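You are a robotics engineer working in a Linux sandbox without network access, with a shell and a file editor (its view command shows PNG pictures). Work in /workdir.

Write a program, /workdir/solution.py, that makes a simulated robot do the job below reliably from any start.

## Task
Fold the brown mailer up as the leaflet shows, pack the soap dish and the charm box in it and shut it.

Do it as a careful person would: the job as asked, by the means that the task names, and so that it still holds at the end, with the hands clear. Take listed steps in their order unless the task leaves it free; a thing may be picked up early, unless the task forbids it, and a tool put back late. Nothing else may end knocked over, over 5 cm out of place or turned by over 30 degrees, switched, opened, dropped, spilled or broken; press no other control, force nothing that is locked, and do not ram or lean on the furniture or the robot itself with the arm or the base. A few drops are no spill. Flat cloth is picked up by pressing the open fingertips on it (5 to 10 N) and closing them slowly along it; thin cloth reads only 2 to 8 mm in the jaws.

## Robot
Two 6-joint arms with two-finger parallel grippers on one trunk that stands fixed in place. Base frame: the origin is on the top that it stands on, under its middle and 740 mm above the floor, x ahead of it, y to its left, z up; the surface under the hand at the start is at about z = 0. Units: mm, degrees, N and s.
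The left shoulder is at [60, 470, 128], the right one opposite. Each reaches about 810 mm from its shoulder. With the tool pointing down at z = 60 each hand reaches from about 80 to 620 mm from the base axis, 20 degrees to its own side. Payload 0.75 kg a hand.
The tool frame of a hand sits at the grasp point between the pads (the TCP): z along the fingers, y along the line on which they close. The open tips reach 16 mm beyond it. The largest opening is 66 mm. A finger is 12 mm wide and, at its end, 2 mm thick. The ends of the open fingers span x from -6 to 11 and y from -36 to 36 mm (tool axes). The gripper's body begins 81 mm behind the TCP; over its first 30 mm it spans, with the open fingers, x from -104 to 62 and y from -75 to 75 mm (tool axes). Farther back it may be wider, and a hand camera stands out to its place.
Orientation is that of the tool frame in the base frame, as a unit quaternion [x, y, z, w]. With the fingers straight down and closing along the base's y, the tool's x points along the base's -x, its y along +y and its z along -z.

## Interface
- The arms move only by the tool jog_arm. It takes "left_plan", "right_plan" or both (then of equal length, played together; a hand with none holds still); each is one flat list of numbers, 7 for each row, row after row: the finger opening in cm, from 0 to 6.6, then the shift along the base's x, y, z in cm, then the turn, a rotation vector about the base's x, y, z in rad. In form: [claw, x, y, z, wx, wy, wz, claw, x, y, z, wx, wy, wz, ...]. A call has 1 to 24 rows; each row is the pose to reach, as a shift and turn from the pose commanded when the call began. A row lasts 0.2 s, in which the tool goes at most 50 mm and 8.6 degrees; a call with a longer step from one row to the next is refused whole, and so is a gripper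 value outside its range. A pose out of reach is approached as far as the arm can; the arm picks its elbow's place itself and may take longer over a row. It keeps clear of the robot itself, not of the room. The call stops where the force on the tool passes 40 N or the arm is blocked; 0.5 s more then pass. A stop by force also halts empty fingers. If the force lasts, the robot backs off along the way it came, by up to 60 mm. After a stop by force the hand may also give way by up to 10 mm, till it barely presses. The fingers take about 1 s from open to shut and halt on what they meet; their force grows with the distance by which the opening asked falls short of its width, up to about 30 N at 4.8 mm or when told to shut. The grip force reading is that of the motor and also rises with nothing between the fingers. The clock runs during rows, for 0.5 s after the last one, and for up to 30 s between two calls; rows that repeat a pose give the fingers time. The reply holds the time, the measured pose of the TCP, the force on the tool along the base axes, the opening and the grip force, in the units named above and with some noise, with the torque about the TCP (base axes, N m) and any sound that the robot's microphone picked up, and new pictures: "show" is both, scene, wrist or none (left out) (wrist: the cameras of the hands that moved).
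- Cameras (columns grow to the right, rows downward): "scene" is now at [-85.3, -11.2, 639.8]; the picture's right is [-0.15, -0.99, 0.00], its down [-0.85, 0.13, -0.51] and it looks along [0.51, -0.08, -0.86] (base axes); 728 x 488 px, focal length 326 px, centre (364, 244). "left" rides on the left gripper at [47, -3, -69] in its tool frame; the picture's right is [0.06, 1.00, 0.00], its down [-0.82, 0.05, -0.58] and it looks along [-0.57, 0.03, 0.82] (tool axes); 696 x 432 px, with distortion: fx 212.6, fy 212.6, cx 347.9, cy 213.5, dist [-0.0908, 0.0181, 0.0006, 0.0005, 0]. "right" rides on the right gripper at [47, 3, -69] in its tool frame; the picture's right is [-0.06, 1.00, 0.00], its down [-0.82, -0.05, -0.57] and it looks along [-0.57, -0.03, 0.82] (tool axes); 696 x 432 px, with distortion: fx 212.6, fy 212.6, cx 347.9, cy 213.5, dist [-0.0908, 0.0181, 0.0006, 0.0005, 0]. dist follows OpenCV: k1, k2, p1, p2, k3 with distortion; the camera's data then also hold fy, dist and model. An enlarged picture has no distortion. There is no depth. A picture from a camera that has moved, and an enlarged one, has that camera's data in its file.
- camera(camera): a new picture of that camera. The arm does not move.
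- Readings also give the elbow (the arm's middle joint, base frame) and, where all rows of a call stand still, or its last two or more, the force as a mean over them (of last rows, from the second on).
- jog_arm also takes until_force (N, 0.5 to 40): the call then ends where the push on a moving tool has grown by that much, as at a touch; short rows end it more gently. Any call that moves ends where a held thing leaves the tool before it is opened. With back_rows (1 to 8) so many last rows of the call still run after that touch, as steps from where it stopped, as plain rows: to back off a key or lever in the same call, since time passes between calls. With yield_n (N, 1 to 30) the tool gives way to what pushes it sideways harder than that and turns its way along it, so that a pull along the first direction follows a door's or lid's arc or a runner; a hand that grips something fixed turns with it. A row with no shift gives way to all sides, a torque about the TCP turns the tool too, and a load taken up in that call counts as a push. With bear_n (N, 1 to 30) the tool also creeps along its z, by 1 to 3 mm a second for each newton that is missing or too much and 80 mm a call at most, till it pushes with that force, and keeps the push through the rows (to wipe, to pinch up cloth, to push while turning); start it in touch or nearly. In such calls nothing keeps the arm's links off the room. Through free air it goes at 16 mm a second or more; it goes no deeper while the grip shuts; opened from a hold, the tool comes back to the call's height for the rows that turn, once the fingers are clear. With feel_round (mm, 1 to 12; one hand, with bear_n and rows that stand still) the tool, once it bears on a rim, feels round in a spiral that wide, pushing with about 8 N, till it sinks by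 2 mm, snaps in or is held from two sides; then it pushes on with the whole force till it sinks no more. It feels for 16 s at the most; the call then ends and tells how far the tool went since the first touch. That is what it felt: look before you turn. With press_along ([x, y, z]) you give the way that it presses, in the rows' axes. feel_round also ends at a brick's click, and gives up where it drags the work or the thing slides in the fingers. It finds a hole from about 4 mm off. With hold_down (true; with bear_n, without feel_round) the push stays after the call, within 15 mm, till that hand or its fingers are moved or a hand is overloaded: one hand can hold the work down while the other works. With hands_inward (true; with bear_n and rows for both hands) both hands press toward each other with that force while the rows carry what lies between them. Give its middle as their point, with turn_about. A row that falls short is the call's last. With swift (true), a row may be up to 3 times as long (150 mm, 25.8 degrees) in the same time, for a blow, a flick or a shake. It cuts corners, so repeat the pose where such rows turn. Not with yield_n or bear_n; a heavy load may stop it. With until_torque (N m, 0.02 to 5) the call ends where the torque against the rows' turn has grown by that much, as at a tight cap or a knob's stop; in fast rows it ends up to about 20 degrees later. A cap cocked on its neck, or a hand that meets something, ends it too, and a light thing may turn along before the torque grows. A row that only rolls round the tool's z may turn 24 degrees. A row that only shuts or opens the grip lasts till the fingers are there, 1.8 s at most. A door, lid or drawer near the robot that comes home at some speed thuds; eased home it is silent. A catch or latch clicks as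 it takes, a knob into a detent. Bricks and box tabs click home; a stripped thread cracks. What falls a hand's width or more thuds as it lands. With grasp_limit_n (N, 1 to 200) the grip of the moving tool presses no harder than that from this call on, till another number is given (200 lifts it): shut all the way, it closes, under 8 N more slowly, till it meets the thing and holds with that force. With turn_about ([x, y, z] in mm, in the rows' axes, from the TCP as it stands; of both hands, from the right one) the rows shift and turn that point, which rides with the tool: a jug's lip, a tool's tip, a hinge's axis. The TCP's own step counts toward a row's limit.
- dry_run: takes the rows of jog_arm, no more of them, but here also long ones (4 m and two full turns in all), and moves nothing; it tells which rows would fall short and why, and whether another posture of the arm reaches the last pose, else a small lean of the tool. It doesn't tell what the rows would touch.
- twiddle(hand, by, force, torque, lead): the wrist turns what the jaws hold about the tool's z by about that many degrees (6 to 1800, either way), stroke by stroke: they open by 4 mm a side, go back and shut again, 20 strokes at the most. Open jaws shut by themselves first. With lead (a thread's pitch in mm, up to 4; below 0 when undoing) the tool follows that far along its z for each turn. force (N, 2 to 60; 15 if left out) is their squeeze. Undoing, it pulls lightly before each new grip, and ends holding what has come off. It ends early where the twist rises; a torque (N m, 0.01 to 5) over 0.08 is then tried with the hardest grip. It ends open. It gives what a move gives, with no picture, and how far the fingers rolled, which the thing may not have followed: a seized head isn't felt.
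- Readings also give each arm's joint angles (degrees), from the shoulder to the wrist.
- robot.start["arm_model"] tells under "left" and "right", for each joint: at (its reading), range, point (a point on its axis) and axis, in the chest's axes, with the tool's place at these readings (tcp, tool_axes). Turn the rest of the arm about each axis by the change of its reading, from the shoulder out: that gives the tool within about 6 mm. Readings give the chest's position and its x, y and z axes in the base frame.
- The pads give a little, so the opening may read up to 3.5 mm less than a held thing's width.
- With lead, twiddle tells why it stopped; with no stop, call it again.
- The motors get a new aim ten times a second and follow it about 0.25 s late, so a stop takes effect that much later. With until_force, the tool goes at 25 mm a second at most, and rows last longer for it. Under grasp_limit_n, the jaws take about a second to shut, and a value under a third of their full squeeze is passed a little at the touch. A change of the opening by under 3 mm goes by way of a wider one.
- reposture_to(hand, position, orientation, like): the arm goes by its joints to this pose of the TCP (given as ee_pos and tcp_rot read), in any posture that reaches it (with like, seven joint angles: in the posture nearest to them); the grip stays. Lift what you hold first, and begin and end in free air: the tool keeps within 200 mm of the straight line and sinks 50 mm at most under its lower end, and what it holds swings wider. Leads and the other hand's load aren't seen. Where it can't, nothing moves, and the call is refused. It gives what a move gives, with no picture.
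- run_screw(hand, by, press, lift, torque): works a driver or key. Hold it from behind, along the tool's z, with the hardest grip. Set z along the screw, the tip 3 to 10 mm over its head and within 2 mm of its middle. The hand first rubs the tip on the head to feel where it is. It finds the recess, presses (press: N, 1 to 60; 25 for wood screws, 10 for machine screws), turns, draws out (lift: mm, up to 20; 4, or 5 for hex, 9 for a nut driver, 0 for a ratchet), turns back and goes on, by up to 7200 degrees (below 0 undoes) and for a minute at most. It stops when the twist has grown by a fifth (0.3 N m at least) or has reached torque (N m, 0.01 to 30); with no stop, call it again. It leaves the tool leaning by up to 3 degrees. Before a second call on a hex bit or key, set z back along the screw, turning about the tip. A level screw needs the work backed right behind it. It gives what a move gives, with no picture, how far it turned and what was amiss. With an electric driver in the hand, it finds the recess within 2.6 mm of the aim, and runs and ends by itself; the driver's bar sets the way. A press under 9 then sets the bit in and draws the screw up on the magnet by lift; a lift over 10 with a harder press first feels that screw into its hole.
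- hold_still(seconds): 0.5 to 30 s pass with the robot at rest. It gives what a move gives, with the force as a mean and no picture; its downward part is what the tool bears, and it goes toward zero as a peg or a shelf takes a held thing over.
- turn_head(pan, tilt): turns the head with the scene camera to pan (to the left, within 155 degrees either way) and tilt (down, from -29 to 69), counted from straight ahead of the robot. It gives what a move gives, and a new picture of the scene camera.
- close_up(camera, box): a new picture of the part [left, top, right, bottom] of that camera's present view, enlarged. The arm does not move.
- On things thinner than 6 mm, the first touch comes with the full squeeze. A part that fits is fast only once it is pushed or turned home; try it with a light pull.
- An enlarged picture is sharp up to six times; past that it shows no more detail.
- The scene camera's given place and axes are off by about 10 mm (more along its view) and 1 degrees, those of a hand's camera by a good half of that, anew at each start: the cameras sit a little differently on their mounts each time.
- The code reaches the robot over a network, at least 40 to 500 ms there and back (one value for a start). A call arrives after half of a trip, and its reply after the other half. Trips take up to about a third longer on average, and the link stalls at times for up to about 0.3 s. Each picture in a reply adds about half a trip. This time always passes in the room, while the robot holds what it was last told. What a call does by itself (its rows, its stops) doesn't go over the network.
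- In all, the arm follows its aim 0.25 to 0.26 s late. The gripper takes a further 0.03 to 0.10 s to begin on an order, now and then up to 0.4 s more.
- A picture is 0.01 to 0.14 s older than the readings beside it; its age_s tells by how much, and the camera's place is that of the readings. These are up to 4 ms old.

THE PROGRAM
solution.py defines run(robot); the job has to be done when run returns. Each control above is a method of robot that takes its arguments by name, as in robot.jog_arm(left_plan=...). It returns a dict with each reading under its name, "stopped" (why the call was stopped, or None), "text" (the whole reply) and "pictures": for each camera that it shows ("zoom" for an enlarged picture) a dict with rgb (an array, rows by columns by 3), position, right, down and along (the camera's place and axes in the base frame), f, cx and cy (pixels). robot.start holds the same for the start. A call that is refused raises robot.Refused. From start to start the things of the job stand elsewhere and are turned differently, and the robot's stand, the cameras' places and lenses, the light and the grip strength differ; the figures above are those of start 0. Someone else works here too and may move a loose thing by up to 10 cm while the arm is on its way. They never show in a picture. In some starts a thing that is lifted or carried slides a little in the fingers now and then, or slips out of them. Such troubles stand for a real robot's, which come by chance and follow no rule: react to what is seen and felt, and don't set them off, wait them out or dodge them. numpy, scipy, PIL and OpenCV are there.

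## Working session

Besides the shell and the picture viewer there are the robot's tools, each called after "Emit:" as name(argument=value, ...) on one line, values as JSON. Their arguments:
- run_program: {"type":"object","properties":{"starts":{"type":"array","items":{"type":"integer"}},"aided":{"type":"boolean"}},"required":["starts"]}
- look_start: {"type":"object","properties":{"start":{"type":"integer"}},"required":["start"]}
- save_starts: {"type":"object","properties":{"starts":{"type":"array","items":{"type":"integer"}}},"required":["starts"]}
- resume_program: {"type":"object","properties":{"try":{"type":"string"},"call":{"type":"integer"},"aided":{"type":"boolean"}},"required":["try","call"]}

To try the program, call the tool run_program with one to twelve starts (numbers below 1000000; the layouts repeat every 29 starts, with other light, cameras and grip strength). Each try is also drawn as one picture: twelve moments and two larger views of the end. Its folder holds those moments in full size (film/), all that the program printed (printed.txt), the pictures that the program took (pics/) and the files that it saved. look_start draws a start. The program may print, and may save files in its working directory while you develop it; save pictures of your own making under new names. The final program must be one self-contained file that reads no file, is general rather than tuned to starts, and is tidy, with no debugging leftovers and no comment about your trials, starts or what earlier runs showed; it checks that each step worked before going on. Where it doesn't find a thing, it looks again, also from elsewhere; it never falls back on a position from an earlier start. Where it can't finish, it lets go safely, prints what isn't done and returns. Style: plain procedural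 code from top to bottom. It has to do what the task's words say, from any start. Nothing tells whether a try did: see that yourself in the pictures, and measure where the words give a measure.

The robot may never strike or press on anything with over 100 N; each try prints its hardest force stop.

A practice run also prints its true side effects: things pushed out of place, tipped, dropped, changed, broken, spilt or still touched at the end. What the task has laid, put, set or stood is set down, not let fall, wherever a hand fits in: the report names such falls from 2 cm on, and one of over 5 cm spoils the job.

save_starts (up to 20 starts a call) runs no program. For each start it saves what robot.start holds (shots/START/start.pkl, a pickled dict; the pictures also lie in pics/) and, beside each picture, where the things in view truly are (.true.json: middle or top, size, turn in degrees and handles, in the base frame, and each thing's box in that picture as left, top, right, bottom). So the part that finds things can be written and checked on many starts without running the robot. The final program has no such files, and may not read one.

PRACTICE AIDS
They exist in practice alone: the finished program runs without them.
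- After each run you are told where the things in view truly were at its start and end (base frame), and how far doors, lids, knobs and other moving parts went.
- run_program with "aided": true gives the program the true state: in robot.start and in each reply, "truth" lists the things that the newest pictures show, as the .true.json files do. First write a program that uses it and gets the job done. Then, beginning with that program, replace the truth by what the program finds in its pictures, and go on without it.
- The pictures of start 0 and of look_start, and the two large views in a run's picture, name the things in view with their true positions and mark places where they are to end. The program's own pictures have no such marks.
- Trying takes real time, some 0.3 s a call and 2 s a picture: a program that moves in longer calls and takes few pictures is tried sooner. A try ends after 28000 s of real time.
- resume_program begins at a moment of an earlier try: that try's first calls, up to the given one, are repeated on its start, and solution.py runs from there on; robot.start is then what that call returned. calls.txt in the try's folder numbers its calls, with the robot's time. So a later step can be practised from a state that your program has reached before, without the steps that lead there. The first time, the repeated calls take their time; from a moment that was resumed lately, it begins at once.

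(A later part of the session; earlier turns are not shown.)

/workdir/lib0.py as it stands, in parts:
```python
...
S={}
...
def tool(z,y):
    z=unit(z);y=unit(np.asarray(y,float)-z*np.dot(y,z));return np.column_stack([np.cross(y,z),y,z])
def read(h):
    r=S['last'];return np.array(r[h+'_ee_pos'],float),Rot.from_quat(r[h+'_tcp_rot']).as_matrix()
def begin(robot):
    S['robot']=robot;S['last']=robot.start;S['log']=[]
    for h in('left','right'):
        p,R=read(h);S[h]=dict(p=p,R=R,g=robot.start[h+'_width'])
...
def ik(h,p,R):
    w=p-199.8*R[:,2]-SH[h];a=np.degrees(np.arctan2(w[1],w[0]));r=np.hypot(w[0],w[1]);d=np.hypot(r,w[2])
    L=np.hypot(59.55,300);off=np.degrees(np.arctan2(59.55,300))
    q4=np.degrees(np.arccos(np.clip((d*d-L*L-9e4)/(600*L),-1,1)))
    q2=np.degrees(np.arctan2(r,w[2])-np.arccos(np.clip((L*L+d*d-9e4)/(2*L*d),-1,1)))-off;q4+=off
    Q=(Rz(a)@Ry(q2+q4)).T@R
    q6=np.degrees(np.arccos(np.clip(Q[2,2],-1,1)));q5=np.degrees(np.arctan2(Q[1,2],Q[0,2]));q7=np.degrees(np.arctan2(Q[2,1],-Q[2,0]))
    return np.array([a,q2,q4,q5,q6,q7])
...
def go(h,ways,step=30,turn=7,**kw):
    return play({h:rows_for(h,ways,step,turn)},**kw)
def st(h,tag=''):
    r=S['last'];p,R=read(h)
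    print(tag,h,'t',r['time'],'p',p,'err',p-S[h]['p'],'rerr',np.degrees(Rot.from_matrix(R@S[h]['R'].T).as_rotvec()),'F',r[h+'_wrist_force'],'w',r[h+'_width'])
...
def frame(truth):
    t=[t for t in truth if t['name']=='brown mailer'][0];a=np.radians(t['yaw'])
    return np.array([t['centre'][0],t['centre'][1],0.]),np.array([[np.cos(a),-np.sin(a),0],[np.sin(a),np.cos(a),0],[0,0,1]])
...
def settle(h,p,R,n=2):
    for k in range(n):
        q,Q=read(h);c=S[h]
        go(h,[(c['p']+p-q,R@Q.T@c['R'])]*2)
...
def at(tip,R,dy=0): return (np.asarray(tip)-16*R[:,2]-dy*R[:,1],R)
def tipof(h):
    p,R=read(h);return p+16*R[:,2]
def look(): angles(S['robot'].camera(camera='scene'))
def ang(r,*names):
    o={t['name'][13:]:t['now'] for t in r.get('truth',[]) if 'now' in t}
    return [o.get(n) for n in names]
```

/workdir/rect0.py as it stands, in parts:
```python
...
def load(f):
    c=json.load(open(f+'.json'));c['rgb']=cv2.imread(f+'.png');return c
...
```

```bash
cd /workdir && ls && cat lib0.py && cat e.py
```

```text
e.py
last.sh
lib0.py
m.py
pics
rect0.py
runs
shots
solution.py
start0
v
import numpy as np, cv2, pickle
from scipy.spatial.transform import Rotation as Rot
np.set_printoptions(precision=1,suppress=True,linewidth=200)
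S={}
def unit(v):
    v=np.asarray(v,float);return v/np.linalg.norm(v)
def tool(z,y):
    z=unit(z);y=unit(np.asarray(y,float)-z*np.dot(y,z));return np.column_stack([np.cross(y,z),y,z])
def read(h):
    r=S['last'];return np.array(r[h+'_ee_pos'],float),Rot.from_quat(r[h+'_tcp_rot']).as_matrix()
def begin(robot):
    S['robot']=robot;S['last']=robot.start;S['log']=[]
    for h in('left','right'):
        p,R=read(h);S[h]=dict(p=p,R=R,g=robot.start[h+'_width'])
def note(r,tag=''):
    S['last']=r
    return r
SH={'left':np.array([60,470,128.]),'right':np.array([60,-470,128.])}
DOWN=np.diag([-1.,1,-1])
def Rz(a): return Rot.from_rotvec([0,0,np.radians(a)]).as_matrix()
def Ry(a): return Rot.from_rotvec([0,np.radians(a),0]).as_matrix()
def Rx(a): return Rot.from_rotvec([np.radians(a),0,0]).as_matrix()
def ik(h,p,R):
    w=p-199.8*R[:,2]-SH[h];a=np.degrees(np.arctan2(w[1],w[0]));r=np.hypot(w[0],w[1]);d=np.hypot(r,w[2])
    L=np.hypot(59.55,300);off=np.degrees(np.arctan2(59.55,300))
    q4=np.degrees(np.arccos(np.clip((d*d-L*L-9e4)/(600*L),-1,1)))
    q2=np.degrees(np.arctan2(r,w[2])-np.arccos(np.clip((L*L+d*d-9e4)/(2*L*d),-1,1)))-off;q4+=off
    Q=(Rz(a)@Ry(q2+q4)).T@R
    q6=np.degrees(np.arccos(np.clip(Q[2,2],-1,1)));q5=np.degrees(np.arctan2(Q[1,2],Q[0,2]));q7=np.degrees(np.arctan2(Q[2,1],-Q[2,0]))
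    return np.array([a,q2,q4,q5,q6,q7])
def split(h,p,R):
    z=R[:,2];ax=np.cross([0,0,-1.],z);n=np.linalg.norm(ax);sw=ax/n*np.arctan2(n,-z[2]) if n>1e-9 else np.zeros(3)
    T=Rot.from_rotvec(-sw).as_matrix()@R@DOWN;psi=np.degrees(np.arctan2(T[1,0],T[0,0]))
    q=ik(h,p,R);guess=q[0]-q[5]-(q[3]*np.cos(np.radians(q[4])) if abs(q[3])<90 else 0)
    return sw,guess+(psi-guess+180)%360-180
def join(sw,psi): return Rot.from_rotvec(sw).as_matrix()@Rz(psi)@DOWN
def rows_for(h,ways,step,turn):
    c=S[h];p,R,g=c['p'],c['R'],c['g'];out=[]
    for w in ways:
        p1=p if w[0] is None else np.asarray(w[0],float);R1=R if w[1] is None else w[1];g1=g if len(w)<3 or w[2] is None else w[2]
        s0,a0=split(h,p,R);s1,a1=split(h,p1,R1)
        n=max(1,int(np.ceil(max(np.linalg.norm(p1-p)/step,(np.degrees(np.linalg.norm(s1-s0))+abs(a1-a0))/turn))))
        for k in range(1,n+1):
            out.append((p+(p1-p)*k/n,join(s0+(s1-s0)*k/n,a0+(a1-a0)*k/n),g1))
        p,R,g=p1,R1,g1
    return out
def play(plans,show=None,**kw):
    n=max(len(v) for v in plans.values())
    for i in range(0,n,24):
        a={}
        for h,rows in plans.items():
            rows=(rows+[rows[-1]]*n)[:n][i:i+24];c=S[h];flat=[]
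            for p,R,g in rows:
                flat+=[float(np.clip(g,0,66))/10,*((p-c['p'])/10),*Rot.from_matrix(R@c['R'].T).as_rotvec()]
            a[h+'_plan']=[float(x) for x in flat];S[h]=dict(p=rows[-1][0],R=rows[-1][1],g=rows[-1][2])
        if show and i+24>=n:a['show']=show
        r=note(S['robot'].jog_arm(**a,**kw))
        if 'short' in r['text']: extra(r)
        if r['stopped']:
            print('STOPPED',r['stopped'][:90])
            for h in plans:
                S[h]['p'],S[h]['R']=read(h)
            break
    return r
def go(h,ways,step=30,turn=7,**kw):
    return play({h:rows_for(h,ways,step,turn)},**kw)
def st(h,tag=''):
    r=S['last'];p,R=read(h)
    print(tag,h,'t',r['time'],'p',p,'err',p-S[h]['p'],'rerr',np.degrees(Rot.from_matrix(R@S[h]['R'].T).as_rotvec()),'F',r[h+'_wrist_force'],'w',r[h+'_width'])
def extra(r):
    print('   |',' | '.join(l for l in r['text'].split('\n') if not l.startswith(('left_','right_','time','chest','head','truth','left j','right j','stops so'))))
def frame(truth):
    t=[t for t in truth if t['name']=='brown mailer'][0];a=np.radians(t['yaw'])
    return np.array([t['centre'][0],t['centre'][1],0.]),np.array([[np.cos(a),-np.sin(a),0],[np.sin(a),np.cos(a),0],[0,0,1]])
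def angles(r):
    o={t['name'][13:]:t['now'] for t in r.get('truth',[]) if 'now' in t and abs(t['now'])>0.6}
    m=[(t['centre'],t['yaw'],t['tilt']) for t in r.get('truth',[]) if t['name']=='brown mailer']
    print('     ',m,o)
def settle(h,p,R,n=2):
    for k in range(n):
        q,Q=read(h);c=S[h]
        go(h,[(c['p']+p-q,R@Q.T@c['R'])]*2)
def px(c,P):
    d=np.asarray(P,float)-c['position'];z=d@c['along']
    return np.stack([c['cx']+c['f']*(d@c['right'])/z,c['cy']+c['f']*(d@c['down'])/z],-1)
def zoom(P,w=120):
    u,v=px(S['robot'].start['pictures']['scene'],P)
    return S['robot'].close_up(camera='scene',box=[int(u-w/2),int(v-w/3),int(u+w/2),int(v+w/3)])
def at(tip,R,dy=0): return (np.asarray(tip)-16*R[:,2]-dy*R[:,1],R)
def tipof(h):
    p,R=read(h);return p+16*R[:,2]
def look(): angles(S['robot'].camera(camera='scene'))
def ang(r,*names):
    o={t['name'][13:]:t['now'] for t in r.get('truth',[]) if 'now' in t}
    return [o.get(n) for n in names]
def run(robot):
    begin(robot)
    c0,M=frame(robot.start['truth'])
    W=lambda x,y,z:c0+M@[x,y,z]
    Rr=M@tool([.35,-.1,-1],[1,0,0])
    L=lambda h:M.T@(tipof(h)+33*read(h)[1][:,1]-c0)
    go('right',[(*at(W(0,35,60),Rr),0),at(W(0,35,15),Rr)])
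    go('right',[at(W(0,35,-2),Rr)],step=5)
    r=go('right',[(None,None)]*8,bear_n=20,hold_down=True,press_along=[0,0,-1])
    for al,D in((15,14),(35,14),(35,24),(5,24),(45,24),(15,24)):
        Rl=M@tool([0,np.tan(np.radians(al)),-1],[0,-1,0])
        c0,M=frame(robot.camera(camera='scene')['truth']);print('TRIAL',al,D,c0)
        go('left',[(*at(W(30,-128,60),Rl,33),66),at(W(30,-126,20),Rl,33)])
        settle('left',*at(W(30,-123,10),Rl,33),1)
        r=go('left',[(S['left']['p']-[0,0,40],None)],step=4,until_force=5)
        p0=S['left']['p'];t0=L('left');print(t0,r['left_wrist_force'])
        def mv(*pts,step=6,**k):
            return go('left',[(p0+M@[0,y-t0[1],z],None) for y,z in pts],step=step,**k)
        for th in(0,10,20,30,40,50):
            a=np.radians(th);Rr_=59.5
            r=mv((-56.5-Rr_*np.cos(a)+D,Rr_*np.sin(a)+(5 if th else 1)),step=3,show='scene')
            w=ang(r,'front wall')[0];print('  ',th,L('left'),M.T@r['left_wrist_force'],w)
            if th>10 and w is not None and w<3:break
        p=L('left');r=mv((-130,p[2]+3),show='scene');print('  rest',ang(r,'front wall'))
        if ang(r,'front wall')[0]>0.3:
            mv((-130,65),(-105,65),(-112,-6),(-110,30),step=15)
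```

View /workdir/start0/pics/000_scene.png

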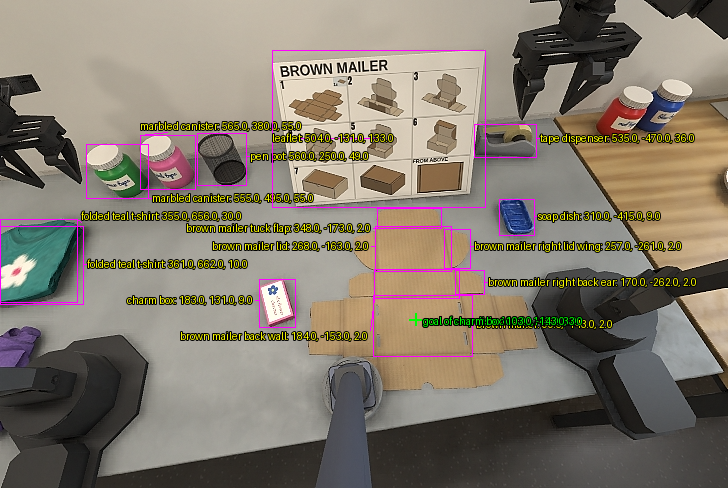

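```bash
cd /workdir && ls v runs shots/7 shots/7/pics && cat m.py last.sh && ls runs/016_start7 runs/016_start7/film && head -c 1500 runs/016_start7/calls.txt
```

```text
runs:
001_start0
004_start2
005_start2
006_start2
007_start2
008_start2
009_start2
010_start2
011_start2
012_start2
013_start2
014_start2
015_start2
016_start7

shots/7:
pics
start.pkl

shots/7/pics:
000_left.json
000_left.png
000_left.true.json
000_right.json
000_right.png
000_right.true.json
000_scene.json
000_scene.png
000_scene.true.json

v:
a.png
b.png
c.png
rect0.png
import sys
from PIL import Image, ImageDraw
def mont(out, files, cols=2, w=None):
    ims=[Image.open(f).convert('RGB') for f in files]
    if w: ims=[i.resize((w,int(i.height*w/i.width)),Image.LANCZOS) for i in ims]
    W=max(i.width for i in ims);H=max(i.height for i in ims)
    rows=(len(ims)+cols-1)//cols
    M=Image.new('RGB',(W*cols,H*rows))
    for k,i in enumerate(ims):
        ImageDraw.Draw(i).text((3,3),'/'.join(files[k].split('/')[-3:]),fill=(255,255,0))
        M.paste(i,((k%cols)*W,(k//cols)*H))
    M.save(out)
if __name__=='__main__':
    mont(sys.argv[1],sys.argv[4:],int(sys.argv[2]),int(sys.argv[3]) or None)
d=$(ls -d runs/* | tail -1); echo $d
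runs/016_start7:
calls.txt
film
film.png
pics
printed.txt
solution.py

runs/016_start7/film:
00_0s.png
01_17s.png
02_22s.png
03_37s.png
04_52s.png
05_58s.png
06_67s.png
07_75s.png
08_89s.png
09_96s.png
10_107s.png
11_116s.png
1 3.9 s jog_arm
2 5.3 s jog_arm
3 7.6 s jog_arm
4 7.8 s camera
5 12.0 s jog_arm
6 13.1 s jog_arm
7 14.8 s jog_arm
8 16.9 s jog_arm
9 18.7 s jog_arm
10 20.3 s jog_arm
11 22.4 s jog_arm
12 25.9 s jog_arm
13 26.1 s camera
14 27.9 s jog_arm
15 29.1 s jog_arm
16 30.9 s jog_arm
17 33.2 s jog_arm
18 35.0 s jog_arm
19 36.6 s jog_arm
20 38.7 s jog_arm
21 42.3 s jog_arm
22 42.5 s camera
23 44.1 s jog_arm
24 45.2 s jog_arm
25 47.1 s jog_arm
26 50.1 s jog_arm
27 52.0 s jog_arm
28 53.6 s jog_arm
29 55.2 s jog_arm
30 56.8 s jog_arm
31 58.4 s jog_arm
32 61.2 s jog_arm
33 61.5 s camera
34 63.7 s jog_arm
35 64.8 s jog_arm
36 66.6 s jog_arm
37 69.5 s jog_arm
38 71.3 s jog_arm
39 72.9 s jog_arm
40 75.3 s jog_arm
41 78.9 s jog_arm
42 79.1 s camera
43 81.5 s jog_arm
44 82.6 s jog_arm
45 84.5 s jog_arm
46 87.5 s jog_arm
47 89.3 s jog_arm
48 90.9 s jog_arm
49 92.5 s jog_arm
50 94.1 s jog_arm
51 95.7 s jog_arm
52 98.5 s jog_arm
53 98.8 s camera
54 101.0 s jog_arm
55 102.1 s jog_arm
56 103.8 s jog_arm
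57 106.7 s jog_arm
58 108.5 s jog_arm
59 110.1 s jog_arm
60 112.5 s jog_arm
61 116.1 s jog_arm
```

View /workdir/shots/7/pics/000_scene.png

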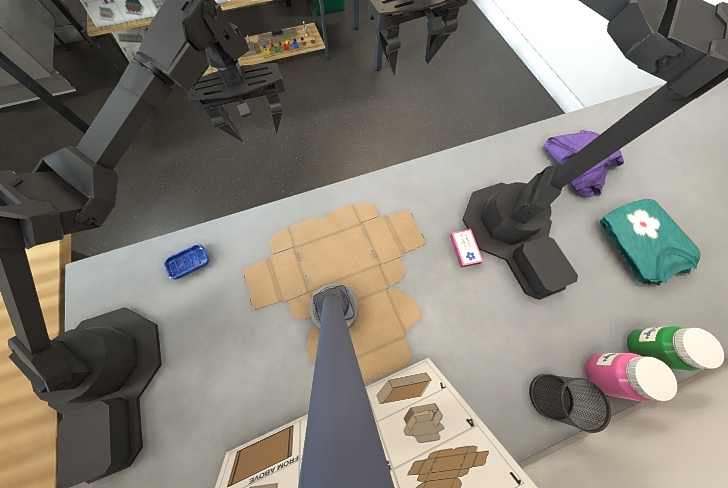

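View /workdir/runs/016_start7/film.png

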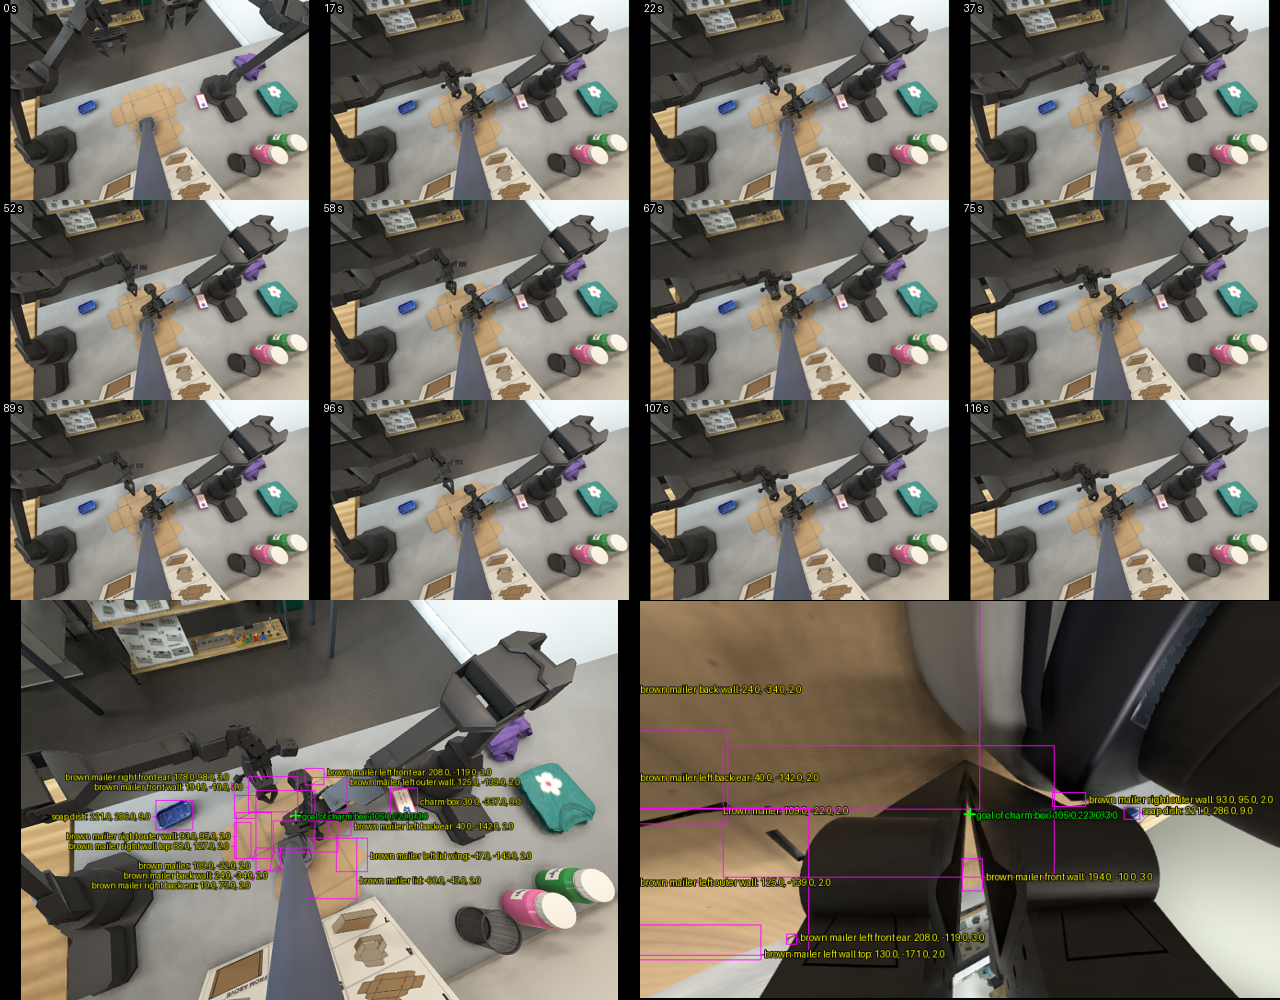

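```bash
cd /workdir && cat runs/016_start7/printed.txt | cut -c1-200; ls runs/001_start0/pics; python3 - <<'E'
import json
for n in range(29):
    T=json.load(open(f'shots/{n}/pics/000_scene.true.json'))
    T=T if isinstance(T,list) else T.get('things',T)
    d={t['name']:t for t in T}
    s=''
    for k in('brown mailer','soap dish','charm box','leaflet'):
        t=d.get(k)
        s+=f" {k[:5]} "+(f"({t['centre'][0]:.0f},{t['centre'][1]:.0f}) {t.get('yaw',0):.0f}" if t else 'none')
    print(n,s)
E
```

```text
TRIAL 15 14 [118. -33.   0.]
STOPPED stopped in row 5 (left hand): the force on the tool changed by as much as was asked; the c
[  29.6 -121.3   -0.7] [-0.9, 1.3, 2.3]
   0 [  30.3 -116.1   -0.7] [-3.6 -4.4  2.8] -0.0
   10 [  32.9 -101.4    3.7] [ 0.   0.1 -1.5] 1.2
   20 [  33.7 -100.4   13.8] [-0.8 -1.3 -1.2] 1.2
  rest [1.2]
TRIAL 35 14 [117. -31.   0.]
STOPPED stopped in row 6 (left hand): the force on the tool changed by as much as was asked; the c
[  30.3 -123.7   -2.1] [-0.7, 0.3, 1.8]
   0 [  32.4 -115.    -2. ] [-1.1 -5.1  4.6] 1.2
   10 [  32.5 -101.1    3.7] [-1.3 -0.3 -0.6] 1.1
   20 [ 33.2 -99.7  13.2] [-1.4 -1.3 -1.2] 1.1
  rest [1.1]
TRIAL 35 24 [116. -30.   0.]
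STOPPED stopped in row 6 (left hand): the force on the tool changed by as much as was asked; the c
[  30.8 -125.    -2.1] [-1.4, 0.9, 1.2]
   0 [  33.2 -115.4   -2. ] [-4.  -8.3  1.6] 1.0
   10 [  35.8 -113.8    4. ] [-2.7 -7.2 -2. ] 3.9
   20 [  38.1 -111.9   12.1] [-0.5 -7.  -2.4] 5.2
   30 [  38.1 -110.5   22.7] [-1.4 -7.2 -2.1] 6.7
   40 [  38.2 -108.9   31. ] [ 0.7 -8.1 -0.7] 9.6
   50 [  37.9 -106.3   40.3] [ -0.5 -10.2  -0.8] 14.4
  rest [-0.1]
TRIAL 5 24 [114. -28.   0.]
STOPPED stopped in row 5 (left hand): the force on the tool changed by as much as was asked; the c
[  29.4 -122.8    0.1] [-0.4, 0.7, 1.5]
   0 [  30.6 -115.3   -0.1] [-4.  -7.4  0.9] -0.0
   10 [  35.8 -112.9    6.5] [-1.6 -5.2 -2.7] 2.8
   20 [ 33.5 -91.2  15.7] [ 0.2 -0.5 -1. ] 0.5
  rest [0.5]
TRIAL 45 24 [111. -24.   0.]
STOPPED stopped in row 6 (left hand): the force on the tool changed by as much as was asked; the c
[  29.7 -122.9   -2.7] [-1.5, 0.3, 1.8]
   0 [  30.7 -114.5   -2.5] [-4.1 -6.7  2.8] 0.5
   10 [  32.1 -114.     5. ] [-3.6 -8.1 -1.2] 4.2
   20 [  33.2 -112.6   15. ] [-3.6 -7.7 -2. ] 5.8
   30 [  33.3 -111.1   23.4] [-1.8 -8.7 -2. ] 7.4
   40 [  33.3 -109.1   33.6] [-2.1 -9.2 -1.4] 11.4
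   50 [  33.5 -106.6   40.6] [ -3.5 -10.9  -0.5] 15.9
  rest [0.3]
TRIAL 15 24 [110. -23.   0.]
STOPPED stopped in row 5 (left hand): the force on the tool changed by as much as was asked; the c
[  30.7 -124.2   -0.9] [-1.1, 0.5, 2.4]
   0 [  31.  -115.9   -0.8] [-4.6 -6.5  0.4] 0.3
   10 [ 33.3 -91.9   6.3] [-0.6  1.4 -1.3] 2.8
   20 [ 35.2 -88.8  14.3] [ 0.2  0.4 -1. ] 2.8
  rest [2.8]
000_left.json
000_left.png
000_right.json
000_right.png
000_scene.json
000_scene.png
001_zoom.json
001_zoom.png
002_zoom.json
002_zoom.png
003_zoom.json
003_zoom.png
004_zoom.json
004_zoom.png
005_zoom.json
005_zoom.png
006_zoom.json
006_zoom.png
007_zoom.json
007_zoom.png
008_zoom.json
008_zoom.png
010_zoom.json
010_zoom.png
011_zoom.json
011_zoom.png
012_zoom.json
012_zoom.png
013_zoom.json
013_zoom.png
014_zoom.json
014_zoom.png
0  brown (99,-143) -97 soap  (310,-415) 176 charm (183,131) -167 leafl (504,-131) -94
1  brown (202,26) 93 soap  (235,400) 36 charm (27,-192) -15 leafl none
2  brown (176,-4) 75 soap  (63,269) -146 charm (185,-298) 166 leafl none
3  brown (214,-6) 54 soap  (199,308) 30 charm (139,-269) -176 leafl none
4  brown (204,-6) 113 soap  (174,316) -58 charm (228,-292) -89 leafl none
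5  brown (179,-11) 112 soap  (266,284) -108 charm (251,-348) 73 leafl none
6  brown (167,60) -51 soap  (65,-316) 140 charm (143,325) 36 leafl (510,13) -93
7  brown (118,-41) 92 soap  (221,286) -80 charm (30,-337) -8 leafl none
8  brown (158,50) 62 soap  (190,361) -166 charm (258,-290) 71 leafl none
9  brown (181,-19) 80 soap  (117,319) -145 charm (290,-229) 122 leafl none
10  brown (189,-24) 78 soap  (64,221) -65 charm (141,-287) -162 leafl none
11  brown (165,-61) 62 soap  (177,260) 11 charm (150,-346) -155 leafl none
12  brown (191,-39) 57 soap  (35,268) 16 charm (276,-264) 170 leafl none
13  brown (211,19) 114 soap  (210,336) 176 charm (79,-281) 168 leafl none
14  brown (188,-48) 53 soap  (235,227) -167 charm (149,-296) -20 leafl none
15  brown (171,98) 108 soap  (226,423) -32 charm (127,-322) 50 leafl none
16  brown (215,-18) 88 soap  (146,312) -58 charm (223,-353) 34 leafl none
17  brown (195,46) 111 soap  (270,399) -55 charm (205,-271) -166 leafl none
18  brown (202,54) 74 soap  (138,315) -55 charm (88,-287) 49 leafl none
19  brown (227,-28) 72 soap  (124,200) -4 charm (77,-281) -82 leafl none
20  brown (222,25) 105 soap  (24,261) -27 charm (76,-277) -158 leafl none
21  brown (184,-60) 93 soap  (159,315) -133 charm (254,-395) 120 leafl none
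22  brown (238,-16) 79 soap  (270,337) 162 charm (94,-293) 88 leafl none
23  brown (154,-5) 57 soap  (92,311) -127 charm (278,-180) 166 leafl none
24  brown (176,-54) 60 soap  (216,256) -120 charm (260,-348) 125 leafl none
25  brown (168,59) 103 soap  (276,314) -45 charm (253,-292) 150 leafl none
26  brown (196,3) 111 soap  (124,313) 103 charm (134,-302) 129 leafl none
27  brown (210,-53) 116 soap  (90,328) -17 charm (195,-324) -4 leafl none
28  brown (178,-16) 91 soap  (198,345) 22 charm (119,-292) -164 leafl none
```

```bash
cd /workdir && cat > e.py <<'E'
def tilt(r):
    return [(t['centre'],t['yaw'],t['tilt']) for t in r.get('truth',[]) if t['name']=='brown mailer']
def run(robot):
    begin(robot)
    c0,M=frame(robot.start['truth'])
    W=lambda x,y,z:c0+M@[x,y,z]
    Rr=M@tool([.6,0,-1],[0,-1,0])
    if abs(ik('right',W(0,0,0),Rr)[5])>100: Rr=M@tool([.6,0,-1],[0,1,0])
    print(ik('right',W(0,0,0),Rr))
    L=lambda h:M.T@(tipof(h)+33*read(h)[1][:,1]-c0)
    go('right',[(*at(W(0,14,60),Rr),56),at(W(0,14,15),Rr)])
    go('right',[at(W(0,14,-2),Rr)],step=5)
    r=go('right',[(None,None)]*8,bear_n=20,hold_down=True,press_along=[0,0,-1]);st('right')
    Rl=M@tool([0,np.tan(np.radians(35)),-1],[0,-1,0])
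    c0,M=frame(robot.camera(camera='scene')['truth']);print(c0)
    go('left',[(*at(W(25,-128,60),Rl,33),66),at(W(25,-126,20),Rl,33)])
    settle('left',*at(W(25,-123,10),Rl,33),1)
    r=go('left',[(S['left']['p']-[0,0,40],None)],step=4,until_force=5)
    p0=S['left']['p'];t0=L('left');print(t0,r['left_wrist_force'])
    def mv(*pts,step=6,**k):
        return go('left',[(p0+M@[0,y-t0[1],z],None) for y,z in pts],step=step,**k)
    for th in(0,10,20,30,40,50):
        a=np.radians(th);Rr_=59.5
        r=mv((-56.5-(Rr_-24)*np.cos(a),(Rr_-4)*np.sin(a)+(5 if th else 1)),step=3,show='scene')
        w=ang(r,'front wall')[0];print('  ',th,L('left'),M.T@r['left_wrist_force'],w,tilt(r))
    p=L('left');r=mv((-130,p[2]+3),show='scene');print('  rest',ang(r,'front wall'))
    r=robot.hold_still(seconds=3);look()
    for y,z in((-80,35),(-65,40),(-50,45),(-40,45),(-30,42),(-20,38)):
        r=mv((-130,5),(-110,4),(-95,15),(y,z),step=8,show='scene');print('  push',y,z,L('left'),M.T@r['left_wrist_force'],ang(r,'front wall'),tilt(r))
        r=mv((-95,30),(-130,30),step=10,show='scene');print('  rest',ang(r,'front wall'))
    for k in range(3):
        r=robot.hold_still(seconds=5);look()
E
cat lib0.py e.py > solution.py
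```

```text
(no output)
```

Emit:
run_program(starts=[7], aided=true)

```text
start 7: the program ran to its end; ended at 94 s after 34 calls; force stops 0; side effects: mailer is still touched; picture: runs/017_start7/film.png
truly, at the start (base frame, mm): brown mailer middle [118.0, -41.0, 2.0], turned 92.0 degrees; soap dish middle [221.0, 286.0, 9.0], turned -80.0 degrees; brown mailer inside top [114.0, -41.0, 3.0], turned 92.0 degrees; charm box middle [30.0, -337.0, 9.0], turned -8.0 degrees; brown mailer right front ear middle [199.0, 71.0, 2.0], turned to -0.0 degrees (shut 90.0, open 0.0); brown mailer front wall middle [204.0, -39.0, 2.0], turned to 0.0 degrees (shut 90.0, open 0.0); brown mailer left front ear middle [206.0, -149.0, 2.0], turned to -0.0 degrees (shut 90.0, open 0.0); brown mailer right outer wall middle [115.0, 77.0, 2.0], turned to -0.0 degrees (shut 90.0, open 0.0); brown mailer right wall top middle [114.0, 109.0, 2.0], turned to 0.0 degrees (shut 90.0, open 0.0); brown mailer right inner wall middle [113.0, 142.0, 2.0], turned to 0.0 degrees (shut 90.0, open 0.0); brown mailer left inner wall middle [124.0, -224.0, 2.0], turned to 0.0 degrees (shut 90.0, open 0.0); brown mailer left outer wall middle [122.0, -159.0, 2.0], turned to -0.0 degrees (shut 90.0, open 0.0); brown mailer left wall top middle [123.0, -192.0, 2.0], turned to 0.0 degrees (shut 90.0, open 0.0); brown mailer right back ear middle [30.0, 66.0, 2.0], turned to 0.0 degrees (shut 90.0, open 0.0); brown mailer back wall middle [32.0, -44.0, 2.0], turned to -0.0 degrees (shut 90.0, open 0.0); brown mailer left back ear middle [37.0, -154.0, 2.0], turned to 0.0 degrees (shut 90.0, open 0.0)
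truly, at the end (base frame, mm): brown mailer middle [117.0, -29.0, 2.0], turned 93.0 degrees; soap dish middle [221.0, 286.0, 9.0], turned -80.0 degrees; brown mailer inside top [113.0, -30.0, 3.0], turned 93.0 degrees; charm box middle [30.0, -337.0, 9.0], turned -8.0 degrees; brown mailer back wall middle [31.0, -34.0, 2.0], turned to 0.0 degrees (shut 90.0, open 0.0); brown mailer front wall middle [203.0, -25.0, 2.0], turned to 0.7 degrees (shut 90.0, open 0.0); brown mailer right front ear middle [196.0, 85.0, 2.0], turned to -0.0 degrees (shut 90.0, open 0.0); brown mailer left outer wall middle [123.0, -147.0, 2.0], turned to 0.1 degrees (shut 90.0, open 0.0); brown mailer left back ear middle [38.0, -144.0, 2.0], turned to 0.1 degrees (shut 90.0, open 0.0); brown mailer right outer wall middle [111.0, 88.0, 2.0], turned to 0.1 degrees (shut 90.0, open 0.0); brown mailer right back ear middle [27.0, 76.0, 2.0], turned to 0.0 degrees (shut 90.0, open 0.0); brown mailer left front ear middle [207.0, -135.0, 2.0], turned to 0.0 degrees (shut 90.0, open 0.0); brown mailer left wall top middle [125.0, -180.0, 2.0], turned to -0.0 degrees (shut 90.0, open 0.0); brown mailer lid middle [-53.0, -38.0, 2.0], turned to 0.2 degrees (shut 90.0, open 0.0); brown mailer right wall top middle [109.0, 121.0, 2.0], turned to -0.0 degrees (shut 90.0, open 0.0); brown mailer left lid wing middle [-49.0, -137.0, 2.0], turned to 0.0 degrees (shut 90.0, open 0.0)
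truly, parts that move: brown mailer right front ear turns from 90 (shut) to 0 (open) degrees: -0 at the start, -0 to -0 on the way, -0 at the end; brown mailer front wall turns from 90 (shut) to 0 (open) degrees: 0 at the start, 0 to 14.8 on the way, 0.7 at the end; brown mailer left front ear turns from 90 (shut) to 0 (open) degrees: -0 at the start, -0 to -0 on the way, 0 at the end; brown mailer right outer wall turns from 90 (shut) to 0 (open) degrees: -0 at the start, -0 to 0.4 on the way, 0.1 at the end; brown mailer right wall top turns from 90 (shut) to 0 (open) degrees: 0 at the start, 0 to 0 on the way, -0 at the end; brown mailer right inner wall turns from 90 (shut) to 0 (open) degrees: 0 at the start, 0 to 0 on the way, -0 at the end; brown mailer left inner wall turns from 90 (shut) to 0 (open) degrees: 0 at the start, 0 to 0 on the way, 0 at the end; brown mailer left outer wall turns from 90 (shut) to 0 (open) degrees: -0 at the start, -0 to 0.6 on the way, 0.1 at the end
[ 79.3  15.7 124.1  33.7  11.7 -44.1]
 right t 8.5 p [105.3 -43.2  22.3] err [ 1.   6.5 10.6] rerr [ 2.8  0.5 -0.4] F [-0.2, -8.9, 21.1] w 56.0
[119. -33.   0.]
STOPPED stopped in row 6 (left hand): the force on the tool changed by as much as was asked; the c
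[  26.3 -122.3   -2.2] [-0.3, -0.1, 0.5]
   0 [  29.1 -115.    -2.1] [-2.6 -7.1  2.5] -0.0 [([119.0, -32.0, 2.0], 92.0, 0)]
   10 [  33.1 -112.8    2.1] [-0.3 -5.6 -2.5] 2.4 [([117.0, -31.0, 2.0], 93.0, 0)]
   20 [  34.3 -112.     8.9] [ 0.4 -6.1 -2.9] 6.5 [([117.0, -31.0, 2.0], 93.0, 1)]
   30 [  34.5 -111.    18.3] [-0.1 -6.1 -2.8] 8.6 [([117.0, -31.0, 5.0], 93.0, 3)]
   40 [  34.4 -108.8   25.7] [ 0.1 -6.9 -3. ] 14.8 [([117.0, -30.0, 5.0], 93.0, 4)]
   50 [ 26.7 -78.5  36.2] [-1.1 -1.2 -1.8] -0.0 [([117.0, -30.0, 2.0], 93.0, 0)]
  rest [-0.0]
      [([117.0, -30.0, 2.0], 93.0, 0)] {}
  push -80 35 [ 26.  -83.3  26.9] [-3.7 -2.3 -1.8] [0.6] [([117.0, -30.0, 2.0], 93.0, 0)]
  rest [0.6]
  push -65 40 [ 26.1 -68.4  31.9] [-3.  -1.7  0.4] [0.6] [([117.0, -30.0, 2.0], 93.0, 0)]
  rest [0.6]
  push -50 45 [ 25.9 -52.7  37.3] [-3.2 -1.1 -1. ] [0.7] [([117.0, -30.0, 2.0], 93.0, 0)]
  rest [0.7]
  push -40 45 [ 25.5 -42.9  37.1] [-3.9 -1.6 -0.1] [0.9] [([117.0, -30.0, 2.0], 93.0, 0)]
  rest [0.9]
  push -30 42 [ 25.9 -33.   34. ] [-3.5 -1.6 -0.3] [0.8] [([117.0, -30.0, 2.0], 93.0, 0)]
  rest [0.8]
  push -20 38 [ 25.5 -24.5  30. ] [-2.8 -2.9 -1.1] [0.7] [([117.0, -30.0, 2.0], 93.0, 0)]
  rest [0.7]
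      [([117.0, -30.0, 2.0], 93.0, 0)] {'front wall': 0.7}
      [([117.0, -29.0, 2.0], 93.0, 0)] {'front wall': 0.7}
      [([117.0, -29.0, 2.0], 93.0, 0)] {'front wall': 0.7}
```

```bash
cd /workdir && cat > e.py <<'E'
def tilt(r):
    return [(t['centre'],t['yaw'],t['tilt']) for t in r.get('truth',[]) if t['name']=='brown mailer']
def run(robot):
    begin(robot)
    c0,M=frame(robot.start['truth'])
    W=lambda x,y,z:c0+M@[x,y,z]
    Rr=M@tool([.6,-.3,-1],[1,0,0])
    print(ik('right',W(0,0,0),Rr))
    L=lambda h:M.T@(tipof(h)+33*read(h)[1][:,1]-c0)
    go('right',[(*at(W(22,-10,60),Rr),0),at(W(22,-10,15),Rr)])
    go('right',[at(W(22,-10,-2),Rr)],step=5)
    r=go('right',[(None,None)]*8,bear_n=22,hold_down=True,press_along=[0,0,-1]);st('right')
    Rl=M@tool([0,np.tan(np.radians(35)),-1],[0,-1,0])
    c0,M=frame(robot.camera(camera='scene')['truth']);print(c0, M.T@(tipof('right')-c0))
    go('left',[(*at(W(25,-128,60),Rl,33),66),at(W(25,-126,20),Rl,33)])
    settle('left',*at(W(25,-123,10),Rl,33),1)
    r=go('left',[(S['left']['p']-[0,0,40],None)],step=4,until_force=5)
    p0=S['left']['p'];t0=L('left');print(t0,r['left_wrist_force'])
    def mv(*pts,step=6,**k):
        return go('left',[(p0+M@[0,y-t0[1],z],None) for y,z in pts],step=step,**k)
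    for y,z in((-85,1),(-85,15),(-83,30),(-75,42),(-62,48),(-50,50)):
        r=mv((y,z),step=5,show='scene')
        w=ang(r,'front wall')[0];print('  ',y,z,L('left'),M.T@r['left_wrist_force'],w,tilt(r))
    p=L('left');r=mv((-130,p[2]+3),show='scene');print('  rest',ang(r,'front wall'))
    r=robot.hold_still(seconds=3);look()
    if ang(r,'front wall')[0]<3: return
    for y,z in((-80,35),(-65,40),(-50,45),(-40,45),(-30,42)):
        r=mv((-130,5),(-110,4),(-95,15),(y,z),step=8,show='scene');print('  push',y,z,L('left'),M.T@r['left_wrist_force'],ang(r,'front wall'),tilt(r))
        r=mv((-95,30),(-130,30),step=10,show='scene');print('  rest',ang(r,'front wall'))
    for k in range(3):
        r=robot.hold_still(seconds=5);look()
E
sed -i 's/r=robot.hold_still(seconds=3);look()/robot.hold_still(seconds=3);look()/' e.py
cat lib0.py e.py > solution.py
```

```text
(no output)
```

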